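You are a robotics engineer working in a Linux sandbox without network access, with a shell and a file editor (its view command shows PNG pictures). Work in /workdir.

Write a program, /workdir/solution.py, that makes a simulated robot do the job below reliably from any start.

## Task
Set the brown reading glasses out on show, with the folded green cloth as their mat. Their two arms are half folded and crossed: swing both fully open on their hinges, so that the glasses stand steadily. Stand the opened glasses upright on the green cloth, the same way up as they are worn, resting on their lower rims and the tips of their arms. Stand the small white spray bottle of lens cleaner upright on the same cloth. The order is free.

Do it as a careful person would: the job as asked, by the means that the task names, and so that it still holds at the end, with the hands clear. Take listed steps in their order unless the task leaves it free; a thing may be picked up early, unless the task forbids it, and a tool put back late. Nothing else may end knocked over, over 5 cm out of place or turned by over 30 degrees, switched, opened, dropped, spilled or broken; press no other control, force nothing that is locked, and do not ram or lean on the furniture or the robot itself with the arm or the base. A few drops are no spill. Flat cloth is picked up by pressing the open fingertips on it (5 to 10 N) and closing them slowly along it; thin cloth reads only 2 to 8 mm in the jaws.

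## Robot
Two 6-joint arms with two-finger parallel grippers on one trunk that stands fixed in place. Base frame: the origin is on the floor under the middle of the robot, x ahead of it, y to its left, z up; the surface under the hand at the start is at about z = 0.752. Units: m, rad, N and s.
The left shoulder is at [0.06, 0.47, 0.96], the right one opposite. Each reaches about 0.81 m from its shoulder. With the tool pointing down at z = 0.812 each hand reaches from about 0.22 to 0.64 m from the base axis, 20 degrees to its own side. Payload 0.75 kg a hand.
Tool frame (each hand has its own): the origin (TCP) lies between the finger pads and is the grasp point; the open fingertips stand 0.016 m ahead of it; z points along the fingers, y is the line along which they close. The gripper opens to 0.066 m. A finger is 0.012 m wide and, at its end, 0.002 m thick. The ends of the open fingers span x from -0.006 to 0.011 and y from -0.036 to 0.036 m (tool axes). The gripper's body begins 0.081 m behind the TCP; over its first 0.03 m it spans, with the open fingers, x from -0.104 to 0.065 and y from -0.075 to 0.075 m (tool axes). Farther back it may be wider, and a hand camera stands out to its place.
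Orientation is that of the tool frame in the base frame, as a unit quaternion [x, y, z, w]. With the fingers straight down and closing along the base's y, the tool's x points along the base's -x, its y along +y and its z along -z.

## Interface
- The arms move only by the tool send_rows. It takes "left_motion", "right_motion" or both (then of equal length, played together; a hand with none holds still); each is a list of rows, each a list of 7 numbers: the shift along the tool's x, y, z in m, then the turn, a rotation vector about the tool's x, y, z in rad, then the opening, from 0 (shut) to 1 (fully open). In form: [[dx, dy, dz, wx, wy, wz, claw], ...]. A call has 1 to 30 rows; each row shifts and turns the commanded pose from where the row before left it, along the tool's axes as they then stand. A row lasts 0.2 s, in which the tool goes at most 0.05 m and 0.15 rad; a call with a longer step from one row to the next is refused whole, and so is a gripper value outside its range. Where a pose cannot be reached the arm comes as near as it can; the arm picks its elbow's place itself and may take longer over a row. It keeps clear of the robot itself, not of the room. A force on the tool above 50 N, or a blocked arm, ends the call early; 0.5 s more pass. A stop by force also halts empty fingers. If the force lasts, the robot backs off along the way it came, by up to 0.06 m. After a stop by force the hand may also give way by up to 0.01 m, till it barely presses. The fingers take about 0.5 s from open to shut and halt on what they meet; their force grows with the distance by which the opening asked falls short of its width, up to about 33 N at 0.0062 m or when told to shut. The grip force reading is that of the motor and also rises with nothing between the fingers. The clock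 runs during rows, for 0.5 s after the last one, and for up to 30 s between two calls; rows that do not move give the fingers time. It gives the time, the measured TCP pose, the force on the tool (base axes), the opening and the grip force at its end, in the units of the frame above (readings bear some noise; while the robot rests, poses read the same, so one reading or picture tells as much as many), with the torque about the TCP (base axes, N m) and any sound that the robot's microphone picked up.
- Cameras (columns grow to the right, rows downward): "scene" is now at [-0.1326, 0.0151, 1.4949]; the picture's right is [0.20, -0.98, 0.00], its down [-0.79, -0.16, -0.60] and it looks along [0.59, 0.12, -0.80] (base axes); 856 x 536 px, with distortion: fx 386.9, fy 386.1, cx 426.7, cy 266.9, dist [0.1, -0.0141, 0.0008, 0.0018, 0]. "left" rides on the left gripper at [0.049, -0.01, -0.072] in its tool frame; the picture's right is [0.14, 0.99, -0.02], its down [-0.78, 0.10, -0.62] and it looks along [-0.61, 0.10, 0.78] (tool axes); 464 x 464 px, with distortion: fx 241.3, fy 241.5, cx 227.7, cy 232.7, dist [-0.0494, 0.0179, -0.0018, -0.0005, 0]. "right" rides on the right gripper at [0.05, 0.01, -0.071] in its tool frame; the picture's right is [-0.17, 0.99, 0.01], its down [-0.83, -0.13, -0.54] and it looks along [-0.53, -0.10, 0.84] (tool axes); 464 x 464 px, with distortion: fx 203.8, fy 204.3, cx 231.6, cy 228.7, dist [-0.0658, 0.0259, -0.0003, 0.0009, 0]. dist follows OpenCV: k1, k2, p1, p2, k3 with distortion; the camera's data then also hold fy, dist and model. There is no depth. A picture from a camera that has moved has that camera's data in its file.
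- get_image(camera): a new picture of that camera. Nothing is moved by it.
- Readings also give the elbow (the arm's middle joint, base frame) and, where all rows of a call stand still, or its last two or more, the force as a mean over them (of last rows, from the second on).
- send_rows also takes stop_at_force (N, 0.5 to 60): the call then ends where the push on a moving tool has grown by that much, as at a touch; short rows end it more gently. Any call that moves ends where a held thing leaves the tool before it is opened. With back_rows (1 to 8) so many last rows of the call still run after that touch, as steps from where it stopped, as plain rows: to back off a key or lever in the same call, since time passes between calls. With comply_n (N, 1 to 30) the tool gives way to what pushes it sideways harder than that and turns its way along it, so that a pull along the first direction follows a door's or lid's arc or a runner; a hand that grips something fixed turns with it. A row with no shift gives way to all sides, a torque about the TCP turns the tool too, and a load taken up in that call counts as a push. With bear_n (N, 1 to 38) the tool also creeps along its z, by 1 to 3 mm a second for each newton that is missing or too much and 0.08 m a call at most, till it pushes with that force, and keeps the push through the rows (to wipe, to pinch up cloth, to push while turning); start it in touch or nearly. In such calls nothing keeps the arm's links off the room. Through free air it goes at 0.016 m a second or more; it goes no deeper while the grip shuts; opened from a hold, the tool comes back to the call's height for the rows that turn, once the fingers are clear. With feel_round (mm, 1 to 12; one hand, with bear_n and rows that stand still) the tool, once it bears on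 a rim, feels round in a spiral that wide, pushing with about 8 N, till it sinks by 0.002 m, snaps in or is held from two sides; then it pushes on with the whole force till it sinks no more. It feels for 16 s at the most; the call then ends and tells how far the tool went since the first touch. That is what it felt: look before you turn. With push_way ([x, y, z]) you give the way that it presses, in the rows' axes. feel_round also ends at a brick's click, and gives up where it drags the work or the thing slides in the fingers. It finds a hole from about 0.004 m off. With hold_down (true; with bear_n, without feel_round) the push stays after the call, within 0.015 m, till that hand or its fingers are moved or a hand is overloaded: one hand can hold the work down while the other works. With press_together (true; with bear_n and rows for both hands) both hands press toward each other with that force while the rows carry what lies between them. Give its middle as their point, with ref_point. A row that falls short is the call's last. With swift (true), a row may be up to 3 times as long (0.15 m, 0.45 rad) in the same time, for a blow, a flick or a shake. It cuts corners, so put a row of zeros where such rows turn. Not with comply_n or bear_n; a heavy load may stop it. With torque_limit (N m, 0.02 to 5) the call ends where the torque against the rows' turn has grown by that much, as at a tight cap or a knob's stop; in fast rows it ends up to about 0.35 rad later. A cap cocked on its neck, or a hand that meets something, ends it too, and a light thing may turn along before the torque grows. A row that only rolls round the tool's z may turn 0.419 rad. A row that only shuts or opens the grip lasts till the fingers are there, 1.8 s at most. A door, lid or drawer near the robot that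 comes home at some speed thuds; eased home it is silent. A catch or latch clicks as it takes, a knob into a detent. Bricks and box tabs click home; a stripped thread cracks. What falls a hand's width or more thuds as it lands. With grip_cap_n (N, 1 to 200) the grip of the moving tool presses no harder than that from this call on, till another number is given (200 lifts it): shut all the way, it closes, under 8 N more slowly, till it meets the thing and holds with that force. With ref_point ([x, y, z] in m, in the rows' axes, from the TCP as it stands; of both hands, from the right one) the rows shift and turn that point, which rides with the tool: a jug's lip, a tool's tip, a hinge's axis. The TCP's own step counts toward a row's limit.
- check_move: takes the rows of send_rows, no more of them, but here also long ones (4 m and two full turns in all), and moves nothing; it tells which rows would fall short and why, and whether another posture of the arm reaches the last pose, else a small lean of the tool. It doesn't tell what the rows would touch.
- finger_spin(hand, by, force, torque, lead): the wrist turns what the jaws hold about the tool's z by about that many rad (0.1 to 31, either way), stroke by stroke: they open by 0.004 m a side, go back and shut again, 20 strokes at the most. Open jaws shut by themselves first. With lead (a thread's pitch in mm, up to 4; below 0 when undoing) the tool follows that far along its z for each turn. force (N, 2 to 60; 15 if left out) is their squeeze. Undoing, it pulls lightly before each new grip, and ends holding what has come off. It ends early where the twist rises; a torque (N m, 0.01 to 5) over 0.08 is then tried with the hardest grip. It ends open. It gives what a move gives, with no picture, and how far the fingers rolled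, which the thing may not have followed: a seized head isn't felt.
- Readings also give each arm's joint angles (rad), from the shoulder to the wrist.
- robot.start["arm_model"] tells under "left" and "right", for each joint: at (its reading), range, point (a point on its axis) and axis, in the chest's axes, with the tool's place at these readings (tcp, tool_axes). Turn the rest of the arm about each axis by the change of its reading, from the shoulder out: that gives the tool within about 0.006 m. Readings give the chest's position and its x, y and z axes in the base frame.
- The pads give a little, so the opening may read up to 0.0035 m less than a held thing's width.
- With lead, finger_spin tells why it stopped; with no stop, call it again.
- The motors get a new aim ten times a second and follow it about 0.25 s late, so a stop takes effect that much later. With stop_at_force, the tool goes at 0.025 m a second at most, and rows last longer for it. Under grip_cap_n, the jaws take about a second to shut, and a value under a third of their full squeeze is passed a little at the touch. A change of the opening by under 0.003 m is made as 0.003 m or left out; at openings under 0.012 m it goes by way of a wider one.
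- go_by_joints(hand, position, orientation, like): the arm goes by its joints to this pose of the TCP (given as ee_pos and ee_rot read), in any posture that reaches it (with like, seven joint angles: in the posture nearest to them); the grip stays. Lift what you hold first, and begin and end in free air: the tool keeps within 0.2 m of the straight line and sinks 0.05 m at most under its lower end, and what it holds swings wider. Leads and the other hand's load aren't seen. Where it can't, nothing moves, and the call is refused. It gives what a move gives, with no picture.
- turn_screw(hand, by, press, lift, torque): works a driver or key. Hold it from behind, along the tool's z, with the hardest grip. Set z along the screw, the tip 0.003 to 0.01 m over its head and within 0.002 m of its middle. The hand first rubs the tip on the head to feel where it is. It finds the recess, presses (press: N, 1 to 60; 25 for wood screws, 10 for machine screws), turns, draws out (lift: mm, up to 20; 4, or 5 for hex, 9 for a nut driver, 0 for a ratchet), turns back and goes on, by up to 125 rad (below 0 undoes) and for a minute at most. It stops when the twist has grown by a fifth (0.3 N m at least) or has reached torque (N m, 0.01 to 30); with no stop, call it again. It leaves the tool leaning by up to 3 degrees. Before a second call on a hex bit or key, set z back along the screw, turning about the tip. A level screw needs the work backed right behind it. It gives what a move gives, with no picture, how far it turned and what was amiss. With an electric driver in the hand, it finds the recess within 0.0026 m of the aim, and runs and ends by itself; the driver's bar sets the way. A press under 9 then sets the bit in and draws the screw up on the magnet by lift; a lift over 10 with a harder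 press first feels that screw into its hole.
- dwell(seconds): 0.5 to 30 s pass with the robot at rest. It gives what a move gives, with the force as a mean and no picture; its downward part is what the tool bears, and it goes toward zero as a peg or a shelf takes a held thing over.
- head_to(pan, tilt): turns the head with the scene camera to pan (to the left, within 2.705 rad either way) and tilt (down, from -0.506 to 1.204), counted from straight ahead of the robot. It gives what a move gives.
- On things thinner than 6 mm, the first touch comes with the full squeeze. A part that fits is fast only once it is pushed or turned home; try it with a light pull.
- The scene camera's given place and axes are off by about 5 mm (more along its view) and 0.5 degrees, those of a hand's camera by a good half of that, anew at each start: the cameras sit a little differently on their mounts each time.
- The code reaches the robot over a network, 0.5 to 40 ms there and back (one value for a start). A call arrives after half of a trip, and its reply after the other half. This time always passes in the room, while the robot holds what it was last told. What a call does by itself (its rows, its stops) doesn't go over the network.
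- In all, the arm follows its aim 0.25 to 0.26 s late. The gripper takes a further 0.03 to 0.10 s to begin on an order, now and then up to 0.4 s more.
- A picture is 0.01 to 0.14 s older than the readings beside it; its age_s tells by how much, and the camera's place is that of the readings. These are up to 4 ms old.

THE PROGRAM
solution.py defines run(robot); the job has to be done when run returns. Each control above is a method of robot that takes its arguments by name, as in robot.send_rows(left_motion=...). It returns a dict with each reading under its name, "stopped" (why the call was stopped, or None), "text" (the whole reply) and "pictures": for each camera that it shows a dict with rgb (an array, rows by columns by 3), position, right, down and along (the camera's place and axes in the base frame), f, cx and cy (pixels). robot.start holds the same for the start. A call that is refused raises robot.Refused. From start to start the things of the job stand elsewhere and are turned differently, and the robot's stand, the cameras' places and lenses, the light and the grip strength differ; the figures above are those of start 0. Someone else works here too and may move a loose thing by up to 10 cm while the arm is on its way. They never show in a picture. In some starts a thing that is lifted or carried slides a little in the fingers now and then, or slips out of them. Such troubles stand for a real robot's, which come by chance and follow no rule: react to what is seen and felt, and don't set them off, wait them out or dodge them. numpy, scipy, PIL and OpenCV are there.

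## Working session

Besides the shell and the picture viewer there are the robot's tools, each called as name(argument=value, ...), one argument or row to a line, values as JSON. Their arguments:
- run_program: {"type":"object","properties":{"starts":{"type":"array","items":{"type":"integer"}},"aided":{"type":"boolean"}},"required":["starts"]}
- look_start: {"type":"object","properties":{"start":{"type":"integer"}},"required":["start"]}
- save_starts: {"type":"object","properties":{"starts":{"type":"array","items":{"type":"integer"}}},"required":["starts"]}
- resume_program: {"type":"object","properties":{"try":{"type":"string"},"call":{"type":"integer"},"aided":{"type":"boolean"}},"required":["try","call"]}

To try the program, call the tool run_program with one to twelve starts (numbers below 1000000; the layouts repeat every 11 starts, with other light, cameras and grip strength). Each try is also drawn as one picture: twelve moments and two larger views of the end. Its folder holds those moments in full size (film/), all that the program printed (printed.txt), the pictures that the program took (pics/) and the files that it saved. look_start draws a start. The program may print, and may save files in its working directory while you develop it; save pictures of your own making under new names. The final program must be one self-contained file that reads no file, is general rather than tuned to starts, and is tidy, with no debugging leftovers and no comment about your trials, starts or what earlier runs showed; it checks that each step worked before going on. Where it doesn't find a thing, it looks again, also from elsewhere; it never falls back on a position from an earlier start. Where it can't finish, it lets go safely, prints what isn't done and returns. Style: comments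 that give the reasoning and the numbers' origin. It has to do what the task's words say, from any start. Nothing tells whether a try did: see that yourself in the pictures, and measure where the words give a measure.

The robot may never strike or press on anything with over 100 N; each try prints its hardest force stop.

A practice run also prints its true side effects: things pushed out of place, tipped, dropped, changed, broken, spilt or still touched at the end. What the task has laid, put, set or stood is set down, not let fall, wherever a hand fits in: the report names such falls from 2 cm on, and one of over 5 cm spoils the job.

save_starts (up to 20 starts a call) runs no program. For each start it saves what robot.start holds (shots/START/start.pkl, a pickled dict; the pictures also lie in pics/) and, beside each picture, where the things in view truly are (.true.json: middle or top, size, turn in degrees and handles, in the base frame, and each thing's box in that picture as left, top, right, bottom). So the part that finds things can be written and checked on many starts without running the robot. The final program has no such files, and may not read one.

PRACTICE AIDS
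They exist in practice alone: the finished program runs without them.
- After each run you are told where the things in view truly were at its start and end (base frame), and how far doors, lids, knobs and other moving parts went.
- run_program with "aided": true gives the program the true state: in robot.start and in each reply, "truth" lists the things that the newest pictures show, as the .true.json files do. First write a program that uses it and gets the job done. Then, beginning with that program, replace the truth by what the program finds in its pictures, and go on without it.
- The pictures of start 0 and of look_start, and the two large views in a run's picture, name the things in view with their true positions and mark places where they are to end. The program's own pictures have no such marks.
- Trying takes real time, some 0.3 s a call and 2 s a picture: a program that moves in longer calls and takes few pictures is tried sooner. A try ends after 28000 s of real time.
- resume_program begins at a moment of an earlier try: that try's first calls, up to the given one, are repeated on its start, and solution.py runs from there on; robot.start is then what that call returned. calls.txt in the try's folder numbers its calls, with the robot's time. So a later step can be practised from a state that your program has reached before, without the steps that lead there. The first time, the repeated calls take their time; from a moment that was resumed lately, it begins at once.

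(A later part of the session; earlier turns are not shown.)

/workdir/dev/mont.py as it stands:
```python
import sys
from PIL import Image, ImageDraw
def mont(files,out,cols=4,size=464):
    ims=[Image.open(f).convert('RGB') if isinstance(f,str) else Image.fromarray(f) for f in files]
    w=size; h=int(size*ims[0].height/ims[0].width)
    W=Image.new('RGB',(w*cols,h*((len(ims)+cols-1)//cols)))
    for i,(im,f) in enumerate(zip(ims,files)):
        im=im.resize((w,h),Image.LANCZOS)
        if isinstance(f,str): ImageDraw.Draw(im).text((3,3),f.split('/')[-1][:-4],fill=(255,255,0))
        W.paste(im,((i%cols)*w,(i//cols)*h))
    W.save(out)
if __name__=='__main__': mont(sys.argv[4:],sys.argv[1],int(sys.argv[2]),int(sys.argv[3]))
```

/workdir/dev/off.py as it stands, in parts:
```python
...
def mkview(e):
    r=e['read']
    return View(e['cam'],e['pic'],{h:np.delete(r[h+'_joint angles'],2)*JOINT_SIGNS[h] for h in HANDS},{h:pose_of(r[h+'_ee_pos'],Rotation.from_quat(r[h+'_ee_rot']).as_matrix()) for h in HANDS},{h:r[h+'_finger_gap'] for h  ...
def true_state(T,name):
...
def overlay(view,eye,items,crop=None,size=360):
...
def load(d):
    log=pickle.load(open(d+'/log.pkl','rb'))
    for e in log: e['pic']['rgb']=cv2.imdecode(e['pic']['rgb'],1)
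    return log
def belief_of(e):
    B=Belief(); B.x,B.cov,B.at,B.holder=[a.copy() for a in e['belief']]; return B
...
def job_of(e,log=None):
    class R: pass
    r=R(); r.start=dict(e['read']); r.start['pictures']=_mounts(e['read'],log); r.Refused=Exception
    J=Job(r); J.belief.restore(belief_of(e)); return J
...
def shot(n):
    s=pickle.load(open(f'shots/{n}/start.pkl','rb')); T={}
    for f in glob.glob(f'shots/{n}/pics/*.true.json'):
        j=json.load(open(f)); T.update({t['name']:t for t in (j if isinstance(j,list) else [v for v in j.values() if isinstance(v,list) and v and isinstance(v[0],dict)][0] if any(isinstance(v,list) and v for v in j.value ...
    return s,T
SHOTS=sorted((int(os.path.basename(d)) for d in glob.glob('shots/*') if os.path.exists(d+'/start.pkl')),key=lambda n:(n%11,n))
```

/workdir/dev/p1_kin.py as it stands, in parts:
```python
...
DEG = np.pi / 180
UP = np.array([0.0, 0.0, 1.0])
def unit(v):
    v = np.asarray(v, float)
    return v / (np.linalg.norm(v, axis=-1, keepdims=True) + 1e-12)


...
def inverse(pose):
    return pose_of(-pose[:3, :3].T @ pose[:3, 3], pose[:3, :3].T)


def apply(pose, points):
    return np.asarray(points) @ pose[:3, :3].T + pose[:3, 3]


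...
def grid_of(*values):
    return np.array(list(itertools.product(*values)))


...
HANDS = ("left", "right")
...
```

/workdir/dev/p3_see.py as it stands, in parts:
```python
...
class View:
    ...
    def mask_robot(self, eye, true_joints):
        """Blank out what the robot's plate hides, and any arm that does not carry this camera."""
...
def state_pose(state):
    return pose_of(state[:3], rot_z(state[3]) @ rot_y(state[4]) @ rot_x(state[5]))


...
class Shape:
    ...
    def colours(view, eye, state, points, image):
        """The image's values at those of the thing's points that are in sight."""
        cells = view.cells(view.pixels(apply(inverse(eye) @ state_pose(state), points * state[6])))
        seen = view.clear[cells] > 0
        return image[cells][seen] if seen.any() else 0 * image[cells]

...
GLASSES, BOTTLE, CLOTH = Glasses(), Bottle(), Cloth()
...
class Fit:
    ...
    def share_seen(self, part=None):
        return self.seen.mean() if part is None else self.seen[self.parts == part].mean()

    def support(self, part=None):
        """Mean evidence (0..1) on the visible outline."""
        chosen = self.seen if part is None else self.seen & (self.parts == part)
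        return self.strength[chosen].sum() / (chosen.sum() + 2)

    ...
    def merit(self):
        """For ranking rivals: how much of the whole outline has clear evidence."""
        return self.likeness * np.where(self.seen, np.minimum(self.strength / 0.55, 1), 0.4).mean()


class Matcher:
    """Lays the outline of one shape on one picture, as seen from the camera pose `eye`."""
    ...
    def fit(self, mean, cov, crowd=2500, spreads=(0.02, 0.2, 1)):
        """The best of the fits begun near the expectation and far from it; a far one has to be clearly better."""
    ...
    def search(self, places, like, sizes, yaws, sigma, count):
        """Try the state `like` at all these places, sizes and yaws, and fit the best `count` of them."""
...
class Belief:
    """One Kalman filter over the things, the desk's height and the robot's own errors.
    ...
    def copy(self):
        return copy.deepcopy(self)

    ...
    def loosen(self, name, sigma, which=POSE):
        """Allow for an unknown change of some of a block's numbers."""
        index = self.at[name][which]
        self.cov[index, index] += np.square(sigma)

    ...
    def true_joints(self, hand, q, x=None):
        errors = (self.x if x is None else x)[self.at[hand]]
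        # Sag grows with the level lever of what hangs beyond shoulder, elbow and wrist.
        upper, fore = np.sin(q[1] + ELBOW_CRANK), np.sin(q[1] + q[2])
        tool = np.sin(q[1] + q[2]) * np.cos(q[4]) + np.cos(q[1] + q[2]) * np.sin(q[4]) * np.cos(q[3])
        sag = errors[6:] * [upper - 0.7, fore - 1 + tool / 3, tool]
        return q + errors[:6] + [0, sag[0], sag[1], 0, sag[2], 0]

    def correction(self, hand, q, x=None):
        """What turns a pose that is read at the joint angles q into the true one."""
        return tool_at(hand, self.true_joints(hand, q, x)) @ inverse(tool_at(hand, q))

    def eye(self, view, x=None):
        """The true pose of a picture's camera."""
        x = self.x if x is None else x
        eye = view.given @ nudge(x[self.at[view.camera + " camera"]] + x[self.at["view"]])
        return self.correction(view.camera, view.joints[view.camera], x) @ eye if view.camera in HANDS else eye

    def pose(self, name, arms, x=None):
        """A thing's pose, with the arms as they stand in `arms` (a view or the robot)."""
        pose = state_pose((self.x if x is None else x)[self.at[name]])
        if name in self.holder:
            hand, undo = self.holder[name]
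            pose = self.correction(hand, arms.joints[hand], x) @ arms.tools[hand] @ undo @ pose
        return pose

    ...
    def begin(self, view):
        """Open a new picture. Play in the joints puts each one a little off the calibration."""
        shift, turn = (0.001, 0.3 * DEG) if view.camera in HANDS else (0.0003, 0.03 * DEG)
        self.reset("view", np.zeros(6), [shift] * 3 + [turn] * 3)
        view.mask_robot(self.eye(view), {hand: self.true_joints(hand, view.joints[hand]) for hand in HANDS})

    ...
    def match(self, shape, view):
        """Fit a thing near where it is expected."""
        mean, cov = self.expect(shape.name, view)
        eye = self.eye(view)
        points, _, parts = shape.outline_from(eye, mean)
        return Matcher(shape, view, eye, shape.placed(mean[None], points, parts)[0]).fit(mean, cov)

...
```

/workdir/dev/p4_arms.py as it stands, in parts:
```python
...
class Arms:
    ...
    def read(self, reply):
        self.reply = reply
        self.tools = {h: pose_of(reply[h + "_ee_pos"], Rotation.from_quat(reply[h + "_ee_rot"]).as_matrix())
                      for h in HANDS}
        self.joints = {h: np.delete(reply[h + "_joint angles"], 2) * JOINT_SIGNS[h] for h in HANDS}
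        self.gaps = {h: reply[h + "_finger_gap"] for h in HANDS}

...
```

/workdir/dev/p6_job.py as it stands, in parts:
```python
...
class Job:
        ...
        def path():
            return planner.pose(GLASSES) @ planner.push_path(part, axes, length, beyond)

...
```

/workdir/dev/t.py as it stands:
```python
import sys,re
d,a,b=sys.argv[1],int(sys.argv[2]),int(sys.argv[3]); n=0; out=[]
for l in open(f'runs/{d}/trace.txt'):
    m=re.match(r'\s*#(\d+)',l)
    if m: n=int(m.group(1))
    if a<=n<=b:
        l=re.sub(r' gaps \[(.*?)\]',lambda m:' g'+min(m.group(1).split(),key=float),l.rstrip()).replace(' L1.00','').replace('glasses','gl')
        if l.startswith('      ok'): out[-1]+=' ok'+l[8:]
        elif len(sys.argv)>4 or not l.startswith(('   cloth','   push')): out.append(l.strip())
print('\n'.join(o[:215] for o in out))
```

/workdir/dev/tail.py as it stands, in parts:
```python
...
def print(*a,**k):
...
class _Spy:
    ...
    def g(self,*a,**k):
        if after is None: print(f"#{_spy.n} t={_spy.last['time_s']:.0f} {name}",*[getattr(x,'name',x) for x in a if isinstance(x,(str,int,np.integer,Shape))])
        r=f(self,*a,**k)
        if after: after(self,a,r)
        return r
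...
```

```bash
cd /workdir && cat dev/r.py; for r in 024 025 026 027 028; do cat runs/${r}_*/res.txt 2>/dev/null | awk -v r=$r '{ if ($(NF-2)>=3) print r,$0 }'; done; cat runs/02[4-8]_*/res.txt | wc -l; cat dev/sim.py; cat dev/off.py dev/show.py
```

```text
import glob,sys,collections,re
R=collections.defaultdict(list)
for f in sorted(glob.glob(f'runs/{sys.argv[1]}*/res.txt')):
    for l in open(f):
        v=re.findall(r'-?[\d.]+(?:e-?\d+)?|None',l); R[tuple(v[2:-4])].append(f"s{f.split('start')[1][:-8]}({int(float(v[0]))},{int(float(v[1]))}):{v[-4]}>{v[-3]}/{v[-2]}")
for k,v in R.items(): print(k,*v)
028 [13. 13.] -0.001 0.007 2 4 -4 70
028 [39. 39.] 0 0.0001 0 10 -3 118
028 [-13. -39.] 0 0.0001 2 3 -1 230
028 [ 13. -39.] -0.001 0.0145 3 3 -1 424
028 [39. 39.] -0.001 0.007 2 4 -2 69
028 [13. 39.] 0 0.0001 0 5 1 94
028 [-39.  39.] 0 0.0001 90 90 0 121
028 [ 39. -39.] -0.001 0.0145 15 10 -6 163
028 [ 39. -39.] -0.001 0.0145 48 94 -96 180
27
# kinematic dry run of the job on saved starts: sim.py [v] [rSEED] starts... (or half index h0/h1)
exec(open('dev/off.py').read()); np.set_printoptions(precision=2); import builtins
args=sys.argv[1:]; V='v' in args; seed=[int(a[1:]) for a in args if a[0]=='r']
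N=[int(a) for a in args if a.isdigit()]
if not N:
    seen=set()
    for n in SHOTS:
        k=tuple((true_state(shot(n)[1],'cloth')[:2]*50).round())
        if k not in seen: seen.add(k); N.append(n)
    N=N[int([a for a in args if a[0]=='h'][0][1])::2]
class R: Refused=Exception
class F:
    likeness=1
    def share_seen(s,p=None): return 1
def play(A,hand,path,opening=None):
    if opening is not None: A.opening[hand]=A.gaps[hand]=opening
    P=J.planner; tools=np.array([tool_at(hand,q) for q in path]); b=arm_balls(hand,tools,A.gaps[hand]); x,y,z,r=np.moveaxis(b,-1,0)
    S['rows']+=len(path); note('plate',block_gap(b,x-PLATFORM_EDGE,z-PLATFORM_TOP).min()); note('arms',ball_gap(b,P.arm_now(OTHER[hand])).min()); note('room',joint_room(np.array(path)).min())
    if V and joint_room(np.array(path)).min()<-.001:
        import traceback; print('  ',hand,[f.name for f in traceback.extract_stack()[-5:-1]],np.array(path)[joint_room(np.array(path)).argmin()],joint_room(np.array(path)).argmin(),len(path))
    for sh in (GLASSES,BOTTLE):
        if A.belief.holder.get(sh.name,[0])[0]==hand: b=np.concatenate([b,moved_balls(tools@inverse(P.hold_of(sh,hand)),sh.balls(A.belief[sh.name]))],axis=1)
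    for t in CL:
        l=abs((b[...,:3]-t['centre'])@rot_z(t['yaw']*DEG))-np.array(t['size'])/2; note('clutter',block_gap(b,*np.moveaxis(l,-1,0)).min(),t['name'][:5])
    A.reply={'text':''}; A.joints=dict(A.joints); A.tools=dict(A.tools); A.joints[hand]=np.array(path[-1]); A.tools[hand]=tools[-1]
def note(k,v,w=''):
    if v<S.get(k,(9,))[0]: S[k]=(v,(log or [''])[-1]+w)
def grip(A,hand,o,**k): A.opening[hand]=A.gaps[hand]=float(o[-1])
Arms.play=play; Arms.grip=grip; Arms.picture=lambda A,c:1; Lookout.see=lambda *a,**k:F(); Lookout.misses=lambda *a:False; Job.check_hold=lambda *a:None
Arms.allows=lambda A,hand,poses:True
def wrapf(name,tag):
    f=getattr(Job,name)
    def g(s,*a,**k):
        log.append(tag(*a)); r=f(s,*a,**k)
        if name=='open_arm':
            if r: s.belief.reset('glasses',0,.01,6+a[0])
            else: log[-1]+='x'
        if name=='pick_up': log[-1]+=r[0]
        return r
    setattr(Job,name,g)
wrapf('pick_up',lambda sh,*a:sh.name[0].upper()); wrapf('open_arm',lambda p,*a:f'o{p}'); wrapf('set_aside',lambda *a:'aside'); wrapf('stand_on_cloth',lambda *a:'c')
for nm in('to_push','to_cloth'):
    def mk(f):
        def g(s,*a):
            r=f(s,*a)
            if log[-1][0] in 'oc': log[-1]+=f'({r[0]:.1f})'
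            return r
        return g
    setattr(Planner,nm,mk(getattr(Planner,nm)))
def setup(n,sd=None):
    global J,S,log,CL
    s,T=shot(n); R.start=s; J=Job(R); B=J.belief; S={'rows':0}; log=[]; B.cov*=1e-6
    for h in HANDS: J.arms.tools[h]=tool_at(h,J.arms.joints[h])
    CL=[t for k,t in T.items() if 'size' in t and 'yaw' in t and not any(w in k for w in('reading','spray','cloth','cord'))]
    for sh in THINGS: t=true_state(T,sh.name); B.reset(sh.name,t,np.full(len(t),1e-4))
    B.reset('desk',[B['bottle'][2]],[1e-5]); J.lookout.lost.clear()
    for sh in(GLASSES,BOTTLE): J.planner.found_at[sh]=J.lookout.middle(sh)[:2]
    if sd is not None:
        rng=np.random.default_rng(sd*1000+n); sh=(GLASSES,BOTTLE,GLASSES)[sd%3]; x0=B.x.copy()
        for _ in range(99):
            B.x=x0.copy(); a=rng.uniform(0,7); B.x[B.at[sh.name][[0,1,3]]]+=np.r_[rng.uniform(.03,.1)*np.r_[np.cos(a),np.sin(a)],rng.uniform(-.6,.6)]
            b=J.planner.thing_balls(but=(BOTTLE if sh is GLASSES else GLASSES))
            if ball_gap(b,J.planner.thing_balls(but=sh))>.03 and all(block_gap(b,*(abs((b[:,:3]-t['centre'])@rot_z(t['yaw']*DEG))-np.array(t['size'])/2).T)>.02 for t in CL) and min(np.linalg.norm((B[sh.name][:2]-SHOULDER[h][:2])) for h in HANDS)<.69: break
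        else: B.x=x0
if 'lib' not in args:
  for n in N:
   for sd in seed or [None]:
    setup(n,sd); t0=time.time(); end='STUCK'
    for _ in range(9):
        try:
            if J.next_step(): end='ok'; break
        except Setback as e: end='SETBACK '+str(e); break
    warn=[f'{k} {S[k][0]*1e3:.0f}@{S[k][1]}' for k,l in(('plate',.008),('arms',.005),('clutter',.012),('room',-.001)) if S.get(k,(9,))[0]<l]
    if V or warn or end!='ok' or len(log)>10: print(n,*([] if sd is None else [f'r{sd}']),end,*log[:15],'|',*warn,flush=True)
import sys,pickle,glob,time,os; sys.path.insert(0,'dev')
from mont import mont
for f in ('p1_kin','p2_body','p3_see','p4_arms','p5_plan','p6_job'):
    if os.path.exists(f'dev/{f}.py'): exec(compile(open(f'dev/{f}.py').read(),f'dev/{f}.py','exec'))
np.set_printoptions(precision=1,suppress=True,linewidth=200)
def mkview(e):
    r=e['read']
    return View(e['cam'],e['pic'],{h:np.delete(r[h+'_joint angles'],2)*JOINT_SIGNS[h] for h in HANDS},{h:pose_of(r[h+'_ee_pos'],Rotation.from_quat(r[h+'_ee_rot']).as_matrix()) for h in HANDS},{h:r[h+'_finger_gap'] for h in HANDS})
def true_state(T,name):
    if name=='glasses':
        l,r=T['reading glasses left temple'],T['reading glasses right temple']
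        a,b=np.array(l['pivot']),np.array(r['pivot']); D=(np.linalg.norm(a-b)+T['reading glasses']['size'][0]*.954)/2; X=unit(a-b); Z=np.array(l['axis']); Z=unit(Z-X*(Z@X))
        R=np.c_[X,np.cross(Z,X),Z]@rot_x(1.4*DEG)
        return np.r_[pose_state(pose_of((a+b)/2-R@[0,-.3,.231]*D,R),np.zeros(6)),D,l['now']*DEG,r['now']*DEG]
    if name=='bottle':
        b=T['spray bottle']; return np.r_[b['centre'][:2],b['foot_top_z'][0],0,0,0,b['size'][2]/.083]
    c=T['folded cleaning cloth']; k=np.array(c['corners'])[:,:2]; e1=(k[1]-k[0]+k[2]-k[3])/2; e2=(k[2]-k[1]+k[3]-k[0])/2
    if np.linalg.norm(e1)>np.linalg.norm(e2): e1,e2=e2,e1
    s=(np.linalg.norm(e1)+np.linalg.norm(e2))/(.1486+.167)
    return np.r_[k.mean(0),c['centre'][2]-.01*s,heading(e1),0,0,s]
def fmt(d): 
    d=np.array(d); d[3:6]=wrap(d[3:6]); return np.r_[d[:3]*1e3,d[3:6]/DEG,d[6]*(1e3 if len(d)>7 else 100),d[7:]/DEG]
def overlay(view,eye,items,crop=None,size=360):
    im=(255*(view.rgb/255.)**.7).astype('uint8'); im[view.clear==0]=im[view.clear==0]//2+np.uint8([0,0,60]); Z=3
    im=cv2.resize(im,None,fx=Z,fy=Z,interpolation=cv2.INTER_CUBIC); allp=[]
    for shape,st,col in items:
        o=shape.outline(apply(inverse(state_pose(st)),eye[:3,3])/st[6]); px=view.pixels(apply(inverse(eye),shape.placed(st[None],o[0],o[2])[0])); allp.append(px)
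        rad=max(1,int(np.ptp(px,axis=0).max()/70+.5))
        for u in np.clip(px,-9,2000): cv2.circle(im,tuple(int(a) for a in np.round(u*Z+1)),min(rad,3),col,-1)
    p=np.clip(np.vstack(allp),0,[view.width,view.height])*Z; c=(p.min(0)+p.max(0))/2; h=max(np.ptp(p,axis=0).max()*.62,40) if crop is None else crop*Z
    return cv2.resize(cv2.getRectSubPix(im,(int(2*h),int(2*h)),tuple(map(float,c))),(size,size),interpolation=cv2.INTER_AREA)
SH={'glasses':GLASSES,'bottle':BOTTLE,'cloth':CLOTH}
def load(d):
    log=pickle.load(open(d+'/log.pkl','rb'))
    for e in log: e['pic']['rgb']=cv2.imdecode(e['pic']['rgb'],1)
    return log
def belief_of(e):
    B=Belief(); B.x,B.cov,B.at,B.holder=[a.copy() for a in e['belief']]; return B
def _mounts(read,log):
    out={}
    for h in HANDS:
        src=[(x['read'],x['pic']) for x in log or [] if x['cam']==h]
        if not src: s=pickle.load(open('shots/0/start.pkl','rb')); src=[(s,s['pictures'][h])]
        r,p=src[0]; T=lambda r:pose_of(r[h+'_ee_pos'],Rotation.from_quat(r[h+'_ee_rot']).as_matrix()); M=T(read)@inverse(T(r)); p=dict(p)
        p['position']=apply(M,np.array(p['position']))
        for k in('right','down','along'): p[k]=M[:3,:3]@p[k]
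        out[h]=p
    return out
def state_at(d,n):
    log=load('runs/'+d); e=[x for x in log if x['n']>=n][0]; J=job_of(e,log); T=[x['truth'] for x in log]
    for sh,k in((GLASSES,'reading glasses'),(BOTTLE,'spray bottle')):
        B=belief_of([x for x in log if sh.name in x['belief'][2]][1]); J.planner.found_at[sh]=apply(state_pose(B[sh.name]),sh.MIDDLE*B[sh.name][6])[:2]
    return J
def job_of(e,log=None):
    class R: pass
    r=R(); r.start=dict(e['read']); r.start['pictures']=_mounts(e['read'],log); r.Refused=Exception
    J=Job(r); J.belief.restore(belief_of(e)); return J
import json
def shot(n):
    s=pickle.load(open(f'shots/{n}/start.pkl','rb')); T={}
    for f in glob.glob(f'shots/{n}/pics/*.true.json'):
        j=json.load(open(f)); T.update({t['name']:t for t in (j if isinstance(j,list) else [v for v in j.values() if isinstance(v,list) and v and isinstance(v[0],dict)][0] if any(isinstance(v,list) and v for v in j.values()) else [])})
    return s,T
SHOTS=sorted((int(os.path.basename(d)) for d in glob.glob('shots/*') if os.path.exists(d+'/start.pkl')),key=lambda n:(n%11,n))
# usage: show.py cols size run:callno,callno ...  -> v/a.png (pictures with fitted outlines)
exec(open('dev/off.py').read())
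ims=[]; size=int(sys.argv[2])
for a in sys.argv[3:]:
  d,ns=a.split(':')
  for e in load('runs/'+d):
    if str(e['n']) not in ns.split(','): continue
    v=mkview(e); im=cv2.resize((255*(v.rgb/255.)**.65).astype('uint8'),None,fx=2,fy=2,interpolation=cv2.INTER_CUBIC)
    for name,st,eye in e.get('fits',[]):
        sh=SH[name]; o=sh.outline(apply(inverse(state_pose(st)),eye[:3,3])/st[6])
        for u in np.clip(v.pixels(apply(inverse(eye),sh.placed(st[None],o[0],o[2])[0])),-9,2000)[::2]: cv2.circle(im,tuple(int(a) for a in np.round(u*2+.5)),2 if e['cam']!='scene' else 1,(255,255,0),-1)
    if e['cam']=='scene': im=im[180:900,496:1216]
    im=cv2.resize(im,(size,size),interpolation=cv2.INTER_AREA); cv2.putText(im,f"{d[9:]}:{e['n']}{e['cam'][0]}",(3,14),0,.5,(255,255,255)); ims.append(im)
mont(ims,'v/a.png',int(sys.argv[1]),size)
```

```bash
cd /workdir && cat > dev/t25.py <<'E'
exec(open('dev/off.py').read())
ims=[]
for d in sorted(glob.glob('runs/01[89]*')+glob.glob('runs/02[0-8]*')):
    if not os.path.exists(d+'/log.pkl'): continue
    out=[]
    for e in load(d):
        if e['cam']=='scene' or 'bottle' not in e['belief'][2] or 'before' not in e or 'spray bottle' not in e['truth']: continue
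        if e['fits'][0][0]!='bottle': continue
        B=Belief(); B.x,B.cov,B.at,B.holder=[a.copy() for a in e['before'][0]]; v=mkview(e); h=e['cam']
        if 'bottle' in B.holder or B['bottle'][5]>1: continue
        tool=B.correction(h,v.joints[h])@v.tools[h]; loc=apply(inverse(B.pose('bottle',v)),tool[:3,3])
        if np.hypot(*loc[:2])>.012: continue
        B.begin(v); B.loosen('bottle',[.003,.003,.005,.04,.14,.14]); f=B.match(BOTTLE,v); ax=state_pose(f.state)[:3,2]; y=unit(tool[:3,1]*[1,1,0])
        out.append(f"{e['n']}:y{np.arcsin(ax@y)/DEG:.0f} x{np.arcsin(ax@np.cross(y,UP))/DEG:.0f} s{f.support():.2f}/{f.share_seen():.2f} T{e['truth']['spray bottle']['tilt']}")
        if len(ims)<12 and len(out)==1: ims.append(overlay(v,B.eye(v),[(BOTTLE,f.state,(255,255,0))],size=260))
    if out: print(d[5:],*out)
mont(ims,'v/a.png',4,260)
E
timeout 550 python3 dev/t25.py
```

```text
018_start101 221:y0 x-1 s0.75/1.00 T0
018_start102 161:y0 x1 s0.66/1.00 T0
018_start107 117:y0 x1 s0.62/1.00 T0
018_start108 126:y0 x-0 s0.65/1.00 T0 163:y-1 x1 s0.74/1.00 T2 219:y-1 x-0 s0.79/0.98 T0
021_start103 120:y-1 x-1 s0.74/1.00 T0
021_start7 121:y-0 x-1 s0.76/1.00 T0
022_start100 116:y1 x0 s0.69/0.96 T0
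022_start104 80:y0 x1 s0.66/1.00 T0
022_start105 93:y-1 x-0 s0.68/1.00 T0
022_start109 86:y-0 x-1 s0.73/1.00 T0
022_start110 141:y-0 x-0 s0.70/1.00 T0
022_start17 86:y-1 x-1 s0.72/1.00 T0
028_start0 440:y-3 x2 s0.76/0.66 T3 486:y0 x1 s0.77/0.98 T0 514:y0 x-0 s0.77/0.96 T1 543:y1 x-1 s0.78/0.84 T1
028_start100 161:y-1 x1 s0.75/0.65 T0 189:y0 x1 s0.76/0.66 T1 215:y-1 x1 s0.76/0.66 T1 242:y-0 x0 s0.75/0.65 T0 289:y0 x2 s0.76/0.65 T0
028_start4 23:y0 x2 s0.63/1.00 T0 50:y0 x2 s0.75/0.64 T1 99:y4 x2 s0.28/0.78 T90
```

View /workdir/v/a.png

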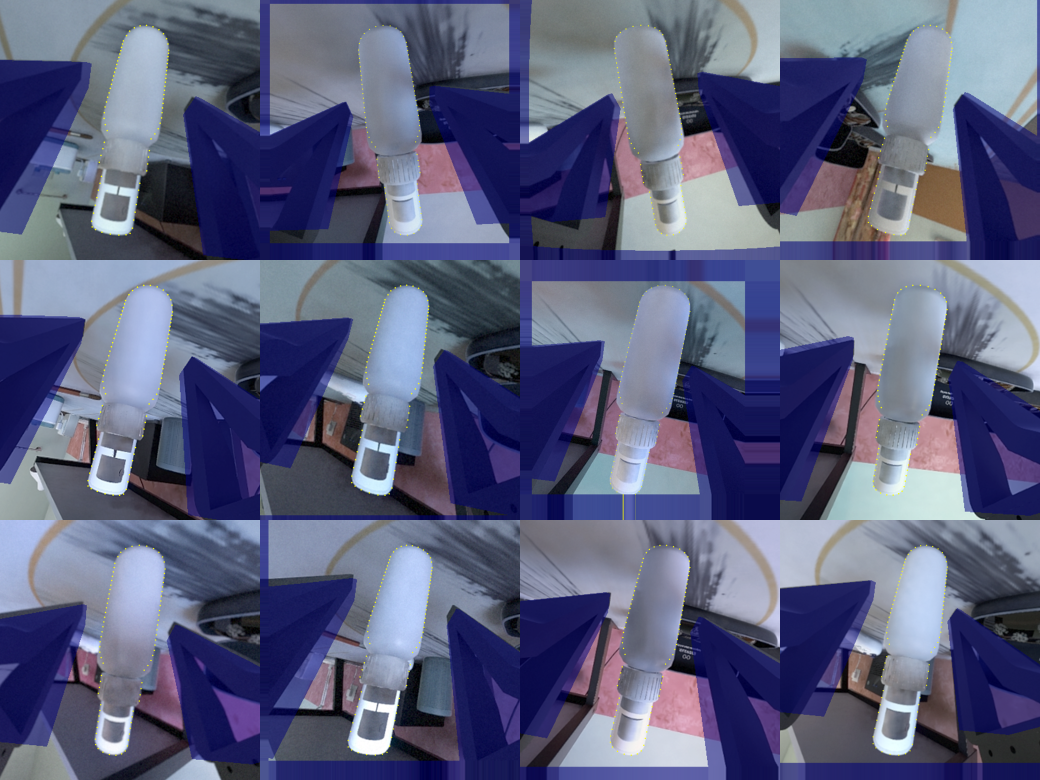

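```bash
cd /workdir && cat dev/t23.py dev/t24.py; python3 dev/t24.py | cut -c1-260 | head -40
```

```text
# collect bottle fits with truth -> dev/bset.pkl
exec(open('dev/off.py').read()); out=[]
for d in sorted(glob.glob('runs/01[78]*/log.pkl')+glob.glob('runs/0[2-9]*/log.pkl')):
    log=pickle.load(open(d,'rb')); T=None
    for e in log:
        if 'spray bottle' in e['truth']: T=e['truth']
        for (nm,st,eye),bf in zip(e.get('fits',[]),e.get('before',[])):
            if nm=='bottle' and e['cam']!='scene' and T:
                out.append(dict(d=d[5:-8],n=e['n'],cam=e['cam'],pic=e['pic'],read=e['read'],belief=bf,truth={k:v for k,v in T.items() if 'spray' in k},fresh=T is e['truth'],st=st,eye=eye))
pickle.dump(out,open('dev/bset.pkl','wb')); print(len(out))
exec(open('dev/off.py').read()); np.set_printoptions(precision=2); R=[]
S=pickle.load(open('dev/bset.pkl','rb'))
for i,e in enumerate(S):
    e['pic']=dict(e['pic'],rgb=cv2.imdecode(e['pic']['rgb'],1)); v=mkview(e); B=belief_of(e); v.mask_robot(B.eye(v),{h:B.true_joints(h,v.joints[h]) for h in HANDS}); f=B.match(BOTTLE,v); e['pic']=None
    b=e['truth']['spray bottle']; P=state_pose(f.state); c=e['truth'].get('spray cap') or e['truth'].get('spray button'); ax=unit(np.subtract(c['centre'],b['centre'])) if c else UP
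    err=np.linalg.norm(apply(P,UP*.0415*f.state[6])-b['centre']); te=np.arccos(min(1,ax@P[:3,2]))/DEG if c else abs(np.arccos(P[2,2])/DEG-b['tilt'])
    R.append([i,err*1e3,te,f.support(),min(f.support(p) if f.seen[f.parts==p].sum()>8 else 1 for p in range(3)),f.likeness,f.share_seen(),np.linalg.norm(B.eye(v)[:3,3]-f.state[:3]),'bottle' in B.holder,getattr(f,'extra',0)])
R=np.array(R); np.save('/tmp/R.npy',R); good=(R[:,1]<16)&(R[:,2]<6); bad=(R[:,1]>22)|(R[:,2]>25); mid=~good&~bad
for nm,m in(('good far',good&(R[:,7]>.14)&(R[:,8]==0)),('good held',good&(R[:,8]==1)),('good near',good&(R[:,7]<.14))):
    print(nm,m.sum(),'sup',np.percentile(R[m,3],[0,3,10,50]),'min',np.percentile(R[m,4],[0,3,10,50]),'L',np.percentile(R[m,5],[0,3,10,50]))
print('bad',bad.sum(),*[f"{S[int(r[0])]['d'][9:]}:{S[int(r[0])]['n']} {r[3]:.2f}/{r[4]:.2f}/L{r[5]:.1f}" for r in sorted(R[bad],key=lambda r:-r[3])[:14]],sep=' | ')
print('mid',mid.sum(),*[f"{S[int(r[0])]['d'][1:3]}_{S[int(r[0])]['d'][9:]}:{S[int(r[0])]['n']} e{r[1]:.0f} t{r[2]:.0f} {r[3]:.2f}/{r[4]:.2f}/L{r[5]:.1f}" for r in R[mid][:16]],sep=' | ')
good far 148 sup [0.37 0.43 0.64 0.78] min [0.15 0.2  0.45 0.7 ] L [0.   0.54 0.75 1.  ]
good held 35 sup [0.7  0.7  0.74 0.81] min [0.54 0.58 0.61 0.72] L [0.   0.   0.08 0.8 ]
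good near 34 sup [0.4  0.6  0.64 0.74] min [0.19 0.47 0.52 0.66] L [0.2  0.21 0.39 0.78]
bad | 61 | 100:257 0.77/0.63/L0.0 | 4:69 0.72/0.57/L0.6 | 100:306 0.72/0.53/L0.2 | 100:318 0.72/0.65/L0.0 | 100:310 0.71/0.41/L1.0 | 100:302 0.70/0.54/L0.6 | 105:31 0.67/0.46/L0.0 | 110:16 0.67/0.45/L0.0 | 4:168 0.62/0.44/L0.2 | 4:174 0.61/0.50/L0.3 | 104:17 0
mid | 13 | 18_107:17 e20 t1 0.36/0.19/L0.5 | 18_107:72 e22 t2 0.36/0.25/L0.5 | 18_107:86 e17 t1 0.36/0.17/L0.5 | 18_107:90 e21 t2 0.33/0.22/L0.5 | 18_107:96 e19 t1 0.60/0.46/L0.4 | 18_107:98 e20 t2 0.19/0.10/L0.0 | 18_107:122 e13 t7 0.64/0.40/L0.1 | 28_0:454 e
```

```bash
cd /workdir && cat > dev/t26.py <<'E'
exec(open('dev/off.py').read())
S=pickle.load(open('dev/bset.pkl','rb')); R=np.load('/tmp/R.npy'); ims=[]
for r in R[(R[:,1]<23)&(R[:,2]<6)&(R[:,3]<.61)][:20]:
    e=S[int(r[0])]; e['pic']=dict(e['pic'],rgb=cv2.imdecode(e['pic']['rgb'],1)); v=mkview(e); B=belief_of(e); v.mask_robot(B.eye(v),{h:B.true_joints(h,v.joints[h]) for h in HANDS}); f=B.match(BOTTLE,v)
    im=overlay(v,B.eye(v),[(BOTTLE,f.state,(255,255,0))],size=200); cv2.putText(im,f"{e['d'][1:3]}_{e['d'][9:]}:{e['n']} e{r[1]:.0f} s{r[3]:.2f}",(3,14),0,.45,(255,255,255)); ims.append(im)
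mont(ims,'v/a.png',5,200)
E
python3 dev/t26.py
```

```text
(no output)
```

View /workdir/v/a.png

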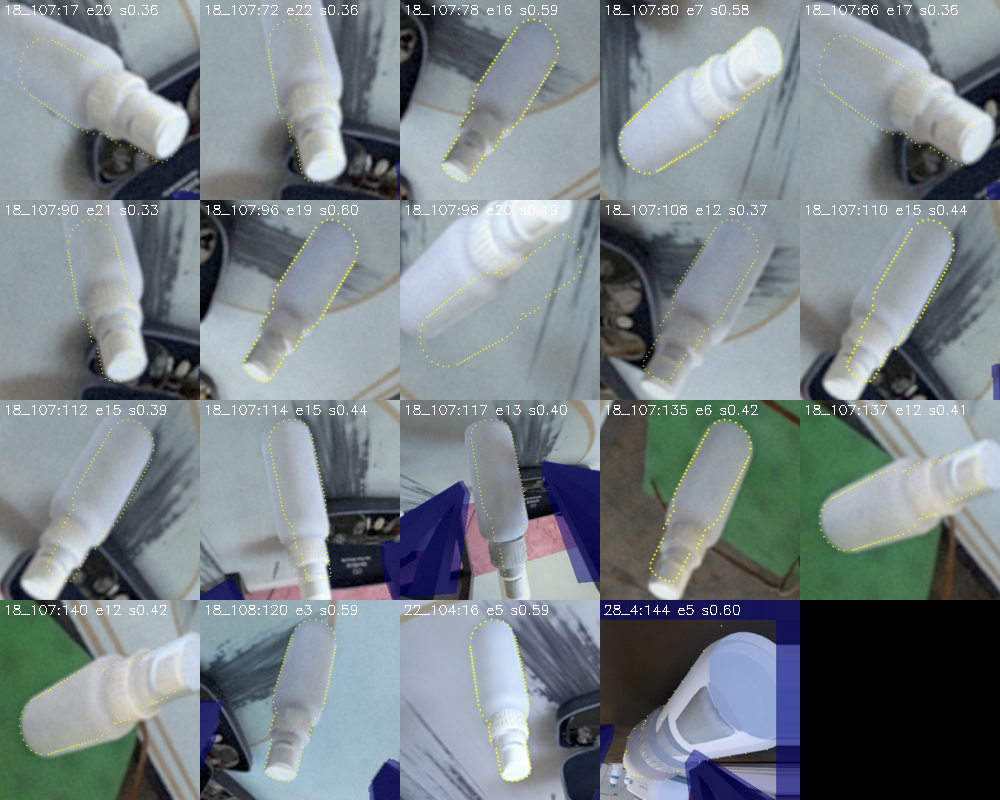

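```bash
cd /workdir && python3 dev/t.py 018_start107 0 20; python3 - <<'E'
exec(open('dev/off.py').read()); np.set_printoptions(precision=3)
R=[]
for n in SHOTS:
    s,T=shot(n)
    try: b,c,g=[true_state(T,k) for k in('bottle','cloth','glasses')]; R.append([b[2]/.749,b[6],c[6],g[6]/.131])
    except KeyError: pass
    if n==107: print(R[-1])
R=np.array(R); print(len(R),R.min(0),R.max(0),(R[:,1:]-R[:,:1]).mean(0),(R[:,1:]-R[:,:1]).std(0),abs(R[:,1:]-R[:,:1]).max(0))
E
```

```text
#0 t=0 find cloth
#4 search cloth scene ['1.00/0.70@[0.45 -0.06]', '1.00/0.70@[0.45 -0.05]', '1.00/0.70@[0.45 -0.06]'] ok [408 -54 800 -156 0 -0 107] err [-2.0 -7.2 0.9 -0.0 0.3 -0.2 1.2]
#6 r:cloth sup 0.67 seen 1.00 sur 2.1 [0.67] g66.1
#6 r:cloth sup 0.57 seen 1.00 sur 1.5 [0.57] g66.1
#6 r:cloth sup 0.49 seen 1.00 sur 2.4 [0.49] g66.1
#6 r:cloth sup 0.56 seen 1.00 sur 2.6 [0.56] g66.1
#6 r:cloth sup 0.67 seen 1.00 sur 2.1 [0.67] g66.1 ok [406 -54 797 -156 1 -0 107] err [-4.0 -6.6 -2.3 -0.5 0.6 -0.0 0.8]
#6 t=15 find gl
#9 search gl scene ['0.80/0.47@[0.68 -0.23]', '0.55/0.35@[0.70 -0.35]', '0.52/0.34@[0.69 -0.35]'] ok [688 -228 797 -155 -0 -0 130 39 40] err [-2.6 -9.5 -5.3 -0.3 -0.0 -0.3 -0.0 2.7 -1.8] fold [36.1 42.0]
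#12 r:gl sup 0.65 seen 1.00 sur 1.3 [0.59 0.62 0.72] g66.1 ok [690 -227 796 -154 0 -0 129 37 40] err [-0.7 -8.7 -6.1 0.2 0.0 -0.2 -0.9 0.7 -1.5] fold [36.1 42.0]
#12 t=33 find bottle
#15 search bottle scene ['0.92/0.69@[0.68 -0.08]', '0.92/0.69@[0.68 -0.08]', '0.90/0.69@[0.68 -0.08]'] ok [675 -76 786 177 0 -0 93] err [31.2 -8.0 -16.3 0.0 0.1 -0.3 -13.3]
#17 r:bottle sup 0.36 seen 1.00 sur 4.0 L0.50 [0.52 0.19 0.32] g66.1
#19 r:bottle sup 0.49 seen 1.00 sur 1.2 [0.33 0.67 0.34] g66.1 ok [671 -75 788 -177 -0 -0 94] err [26.5 -7.1 -13.5 0.0 -0.1 -0.2 -12.2]
#19 t=51 pick_up gl 1
grasp right z [-0.59 0.00 -0.81] x [0.81 0.00 -0.59]
[np.float64(1.0707610146862483), np.float64(1.0602409638554215), np.float64(1.057846302133607), np.float64(0.9866458691249178)]
54 [0.913 0.928 0.922 0.871] [1.071 1.072 1.073 1.127] [ 0.002  0.001 -0.006] [0.009 0.008 0.052] [0.014 0.014 0.087]
```

```bash
cd /workdir && cat dev/t16.py && cat > dev/t27.py <<'E'
exec(open('dev/off.py').read()); np.set_printoptions(precision=3); ims=[]
for d,n in (('018_start107',15),('022_start110',14),('022_start104',14)):
  log=load('runs/'+d); e=[x for x in log if x['cam']=='scene' and 'glasses' in x['belief'][2]][0]
  for sg in(.05,.02):
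    BOTTLE.EXTRA_SIGMA=[sg]; J=job_of(e,log); v=mkview(e); J.belief.begin(v); f=J.lookout.search(BOTTLE,v)[0]; t=true_state(e['truth'],'bottle'); print(d,f.state[[0,1,2,6]],t[[0,1,2,6]],f.merit(),f.surprise)
    ims.append(overlay(v,J.belief.eye(v),[(BOTTLE,f.state,(255,255,0))],crop=30,size=300))
mont(ims,'v/a.png',6,200)
E
python3 dev/t27.py
```

```text
# scene search on saved starts: cloth, then glasses and bottle
exec(open('dev/off.py').read()); cv2.setNumThreads(1); np.set_printoptions(precision=2); out=[]
class R: Refused=Exception
for n in SHOTS[int(sys.argv[1])::2]:
    s,T=shot(n); R.start=s; J=Job(R); A=J.arms; v=View('scene',s['pictures']['scene'],A.joints,A.tools,A.gaps); J.belief.begin(v)
    for sh in THINGS:
        if sh.name[0] not in 'c'+sys.argv[2]: continue
        t=true_state(T,sh.name); eye=J.belief.eye(v); o=sh.outline_from(eye,t); seen=v.shows(apply(inverse(eye),sh.placed(t[None],o[0],o[2])[0])).mean()
        if sh is not CLOTH and seen<.8: continue
        if sh is CLOTH:
            J.belief.reset('cloth',t,np.full(7,.003)); J.belief.reset('desk',[t[2]+.002],[.003]); continue
        F=J.lookout.search(sh,v); g=[np.linalg.norm(f.state[:2]-t[:2])<.03 for f in F]; best=[([f for f,k in zip(F,g) if k==w] or [None])[0] for w in (True,False)]
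        m=[f.merit() if f else 0 for f in best]; out.append((sh.name,*m))
        if m[0]<m[1]+.12: print(n,sh.name,*[f'{f.merit():.2f} L{f.likeness:.2f} {(f.state[:2]-t[:2])}' if f else None for f in best])
for k in('glasses','bottle'):
    a=np.array([o[1:] for o in out if o[0]==k])
    if len(a): print(k,len(a),np.percentile(a,[0,10,50,100],axis=0).T.ravel())
018_start107 [ 0.643 -0.076  0.797  1.051] [ 0.644 -0.068  0.802  1.06 ] 0.8022993936100234 2.807062624271243
018_start107 [ 0.639 -0.077  0.797  1.069] [ 0.644 -0.068  0.802  1.06 ] 0.8105406066775968 5.104992837713939
022_start110 [0.554 0.093 0.757 1.029] [0.553 0.088 0.754 1.   ] 0.5306198349260861 3.1279354357874625
022_start110 [0.555 0.093 0.757 1.013] [0.553 0.088 0.754 1.   ] 0.5332964976541044 0.7608193434944934
022_start104 [0.593 0.132 0.756 1.026] [0.594 0.134 0.756 1.   ] 0.7699283703573094 2.5717149275821933
022_start104 [0.596 0.133 0.755 1.011] [0.594 0.134 0.756 1.   ] 0.7669870582991962 0.47966055248060074
```

View /workdir/v/a.png

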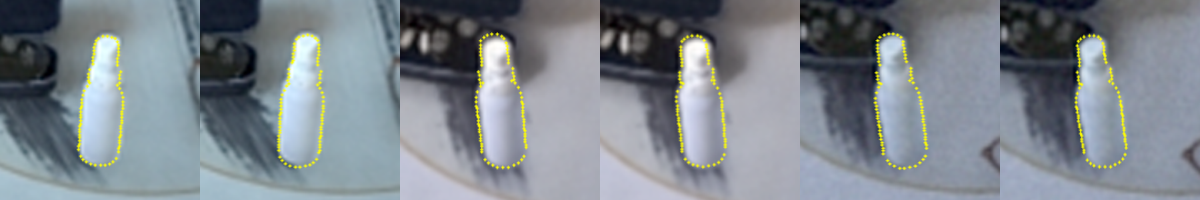

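```bash
cd /workdir && python3 dev/t.py 028_start105 11 52 | cut -c1-170; python3 dev/t.py 022_start105 11 22| cut -c1-170; python3 - <<'E'
exec(open('dev/off.py').read())
print([ (e['n'],e['cam'][0]) for e in load('runs/028_start105')])
s,T=shot(105)
for k,t in T.items():
    if 'refill' in k or 'spray' in k or k=='reading glasses' or 'cloth' in k: print(k,t.get('centre'),t.get('size'))
E
```

```text
#11 l:gl sup 0.61 seen 1.00 sur 2.2 [0.61 0.59 0.56] g66.0 ok [616 402 794 157 0 0 137 35 39] err [-1.5 -4.8 -3.9 -0.2 0.1 -0.1 -2.9 0.5 -0.7] fold [34.3 40.0]
#11 t=26 find bottle
#14 search bottle scene ['0.32/0.44@[0.68 0.44]', '0.29/0.47@[0.60 -0.57]', '0.29/0.48@[0.60 -0.57]']
#16 search bottle scene ['0.47/0.42@[0.55 -0.18]', '0.43/0.71@[0.62 0.61]', '0.42/0.68@[0.62 0.61]'] ok [552 -177 793 160 0 0 105] err [-82.3 -798.2 -4.8 0.0 0.0 0.3 -2.3
#18 r:bottle sup 0.51 seen 1.00 sur 4.6 L0.00 [0.56 0.34 0.65] g66.0
#20 r:bottle sup 0.39 seen 1.00 sur 2.8 L0.82 [0.19 0.46 0.55] g66.0 ok [554 -183 790 158 0 0 105] err [-79.6 -803.7 -8.3 0.0 0.1 0.3 -2.6]
#20 t=42 pick_up bottle
grasp right z [-0.43 0.25 -0.87] x [0.75 -0.43 -0.50]
#22 r:bottle sup 0.42 seen 1.00 sur 2.3 L0.58 [0.17 0.59 0.50] g66.0 ok [561 -187 788 155 0 1 105] err [-73.3 -807.9 -9.5 0.0 0.3 0.6 -2.6]
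#24 r:bottle sup 0.31 seen 1.00 sur 2.5 L0.65 [0.31 0.17 0.52] g66.0
Setback: the bottle: not where expected
#24 t=55 free_hands
#24 t=55 find bottle
#26 search bottle right ['0.54/0.49@[0.54 -0.29]L', '0.52/0.52@[0.56 -0.09]L', '0.51/0.51@[0.57 -0.08]L'] ok [537 -292 805 -174 -0 90 104] err [-96.9 -913.0 7.0 0.0 -0.0 
#28 r:bottle sup 0.50 seen 1.00 sur 4.7 L0.69 [0.45 0.64 0.22] g66.0 ok [542 -292 806 -173 0 90 104] err [-92.1 -912.5 7.7 0.0 0.0 89.6 -3.4]
#28 t=64 pick_up bottle
grasp right z [0.00 -0.87 -0.50] x [-0.00 0.50 -0.87]
#30 r:bottle sup 0.51 seen 1.00 sur 2.7 L0.68 [0.44 0.66 0.28] g66.0 ok [543 -294 806 -173 0 90 104] err [-91.0 -915.0 8.0 0.0 0.1 89.6 -3.5]
#32 r:bottle sup 0.41 seen 1.00 sur 2.2 L0.69 [0.25 0.64 0.22] g66.0 ok [547 -291 808 -173 0 90 103] err [-87.2 -911.8 9.6 0.0 0.1 89.7 -3.8]
#38 r:bottle sup 0.35 seen 1.00 sur 2.7 L0.64 [0.24 0.47 0.24] g66.0
#42 l:bottle sup 0.46 seen 0.75 sur 2.2 L0.00 [0.30 0.45 0.48] g0.0 ok [543 -244 865 160 5 8 103] err [-90.6 -864.6 67.1 0.0 4.6 8.5 -3.8]
#42 t=96 stand_on_cloth bottle right
#43 t=102 set_aside bottle right
#46 l:bottle sup 0.44 seen 0.78 sur 1.0 L0.00 [0.25 0.43 0.52] g0.0 ok [544 -243 867 163 6 8 103] err [-89.9 -864.2 69.0 0.0 5.9 8.2 -3.7]
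#46 t=110 put_down bottle right
#52 l:bottle sup 0.55 seen 0.72 sur 3.6 L0.30 [0.37 0.58 0.46] g12.0 ok [543 -237 788 161 27 15 103] err [-91.4 -857.8 -10.1 0.0 26.6 14.7 -3.7]
Setback: the bottle would not stand
#11 l:gl sup 0.61 seen 1.00 sur 2.3 [0.61 0.60 0.53] g66.0 ok [617 402 795 157 0 0 137 35 40] err [-0.7 -4.7 -3.3 -0.2 0.0 -0.0 -2.4 0.5 -0.3] fold [34.3 40.0]
#11 t=26 find bottle
#14 search bottle scene ['0.31/0.44@[0.68 0.44]', '0.31/0.45@[0.67 0.44]', '0.28/0.48@[0.59 0.14]']
#16 search bottle scene ['0.44/0.75@[0.63 0.62]', '0.41/0.74@[0.63 0.61]', '0.35/0.45@[0.68 0.44]'] ok [634 620 795 -142 -0 0 106] err [-0.1 -1.4 -3.1 0.0 -0.0 0.0 -0.8]
#18 l:bottle sup 0.72 seen 1.00 sur 1.7 L0.91 [0.62 0.76 0.67] g66.0 ok [631 615 795 -136 0 0 107] err [-3.4 -6.0 -3.1 0.0 0.2 0.0 -0.1]
#18 t=39 pick_up gl 1
grasp left z [-0.59 0.00 -0.81] x [-0.81 0.00 0.59]
#20 l:gl sup 0.61 seen 1.00 sur 1.2 [0.61 0.57 0.57] g66.0 ok [617 403 795 157 -0 0 137 35 40] err [-1.0 -4.1 -2.8 -0.4 -0.1 0.1 -2.6 0.3 -0.3] fold [34.3 40.0]
#22 l:gl sup 0.57 seen 0.93 sur 1.7 [0.51 0.55 0.64] g66.0 ok [619 405 795 157 0 0 138 34 40] err [1.5 -2.0 -3.3 -0.8 0.1 0.3 -1.5 0.1 -0.3] fold [34.3 40.0]
[(6, 'l'), (9, 's'), (11, 'l'), (14, 's'), (16, 's'), (18, 'r'), (20, 'r'), (22, 'r'), (24, 'r'), (26, 'r'), (28, 'r'), (30, 'r'), (32, 'r'), (38, 'r'), (42, 'l'), (46, 'l'), (52, 'l'), (56, 'l'), (60, 'l'), (71, 'l'), (81, 'l'), (84, 's'), (86, 'l'), (88, 'l'), (90, 'l'), (95, 'l'), (97, 'l'), (98, 's')]
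reading glasses [0.635, 0.45, 0.821] [0.146, 0.015, 0.047]
folded cleaning cloth [0.394, 0.513, 0.807] None
spray bottle [0.634, 0.621, 0.842] [0.034, 0.034, 0.089]
refill bottle [0.573, -0.198, 0.854] [0.047, 0.047, 0.112]
spray cap [0.634, 0.621, 0.903] [0.02, 0.019, 0.025]
spray pump [0.634, 0.621, 0.851] [0.025, 0.024, 0.092]
```

```bash
cd /workdir && cat > dev/t27.py <<'E'
exec(open('dev/off.py').read()); np.set_printoptions(precision=3); ims=[]
for d,n in (('028_start105',14),('028_start105',16),('022_start110',14)):
    log=load('runs/'+d); e=[x for x in log if x['cam']=='scene' and x['n']>=n][0]
    J=job_of(e,log); v=mkview(e); J.belief.begin(v); T=shot(int(d[9:]))[1]; t=true_state(T,'bottle'); eye=J.belief.eye(v)
    f=Matcher(BOTTLE,v,eye,t[None,:3]).fit(t,np.diag(np.square([.008,.008,.001,.1,.01,.01,.01])))
    st=f.state; top=BOTTLE.colours(v,eye,st,grid_of((-0.004, 0, 0.004), (-0.004, 0, 0.004), [0.109]),v.white).max(); body=BOTTLE.colours(v,eye,st,np.outer(np.linspace(.008,.056,10),UP),v.white)
    print(d,f.merit(),f.likeness,f.support(),f.share_seen(),'bright',v.bright,'top',top,'body',np.median(body))
    ims+=[overlay(v,eye,[(BOTTLE,f.state,(255,255,0))],crop=c,size=300) for c in(30,150)]
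mont(ims,'v/a.png',6,200)
E
python3 dev/t27.py
```

```text
028_start105 0.23814099040266257 0.41314426 0.6838380978874791 0.3855421686746988 bright 4.961577 top 0.0 body 4.7635508
028_start105 0.4420430949719669 0.72903 0.7336621675540677 0.42168674698795183 bright 4.9129124 top 0.0 body 4.780425
022_start110 0.5344981289382466 0.591784 0.7306455910011854 1.0 bright 5.1510725 top 5.5707865 body 5.1393995
```

View /workdir/v/a.png

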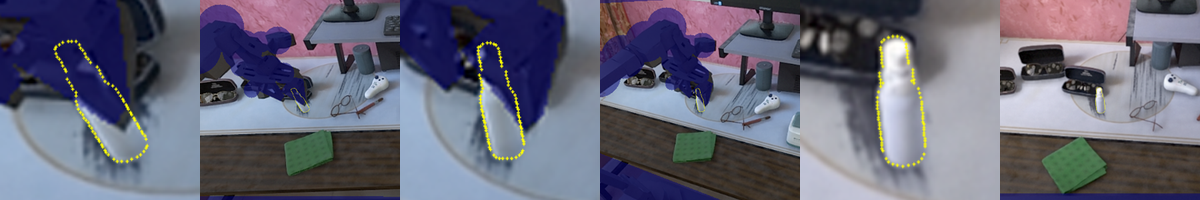

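```bash
cd /workdir && python3 - <<'E'
exec(open('dev/off.py').read()); np.set_printoptions(precision=2)
import collections; D=collections.defaultdict(list); ims=[]; seen=set()
for n in SHOTS:
    s,T=shot(n)
    for k,t in T.items():
        if 'centre' in t and t.get('size') and t['centre'][2]+t['size'][2]/2>.97: D[k].append(t['centre'][0]-max(t['size'][:2])/2)
    if 'spray bottle' in T: D['B'].append(T['spray bottle']['centre'][1])
    if 'reading glasses' in T: D['G'].append(T['reading glasses']['centre'][1])
    if n%11 not in seen: seen.add(n%11); ims.append(cv2.resize(s['pictures']['scene']['rgb'],(342,214)))
print({k:(round(min(v),2),round(max(v),2)) for k,v in D.items()})
ims+=[ims[0]*0]*(12-len(ims)); cv2.imwrite('v/a.png',np.vstack([np.hstack(ims[i:i+4]) for i in(0,4,8)])[...,::-1])
E
```

```text
{'B': (-0.22, 0.62), 'G': (-0.39, 0.45), 'keyboard': (0.41, 0.53)}
```

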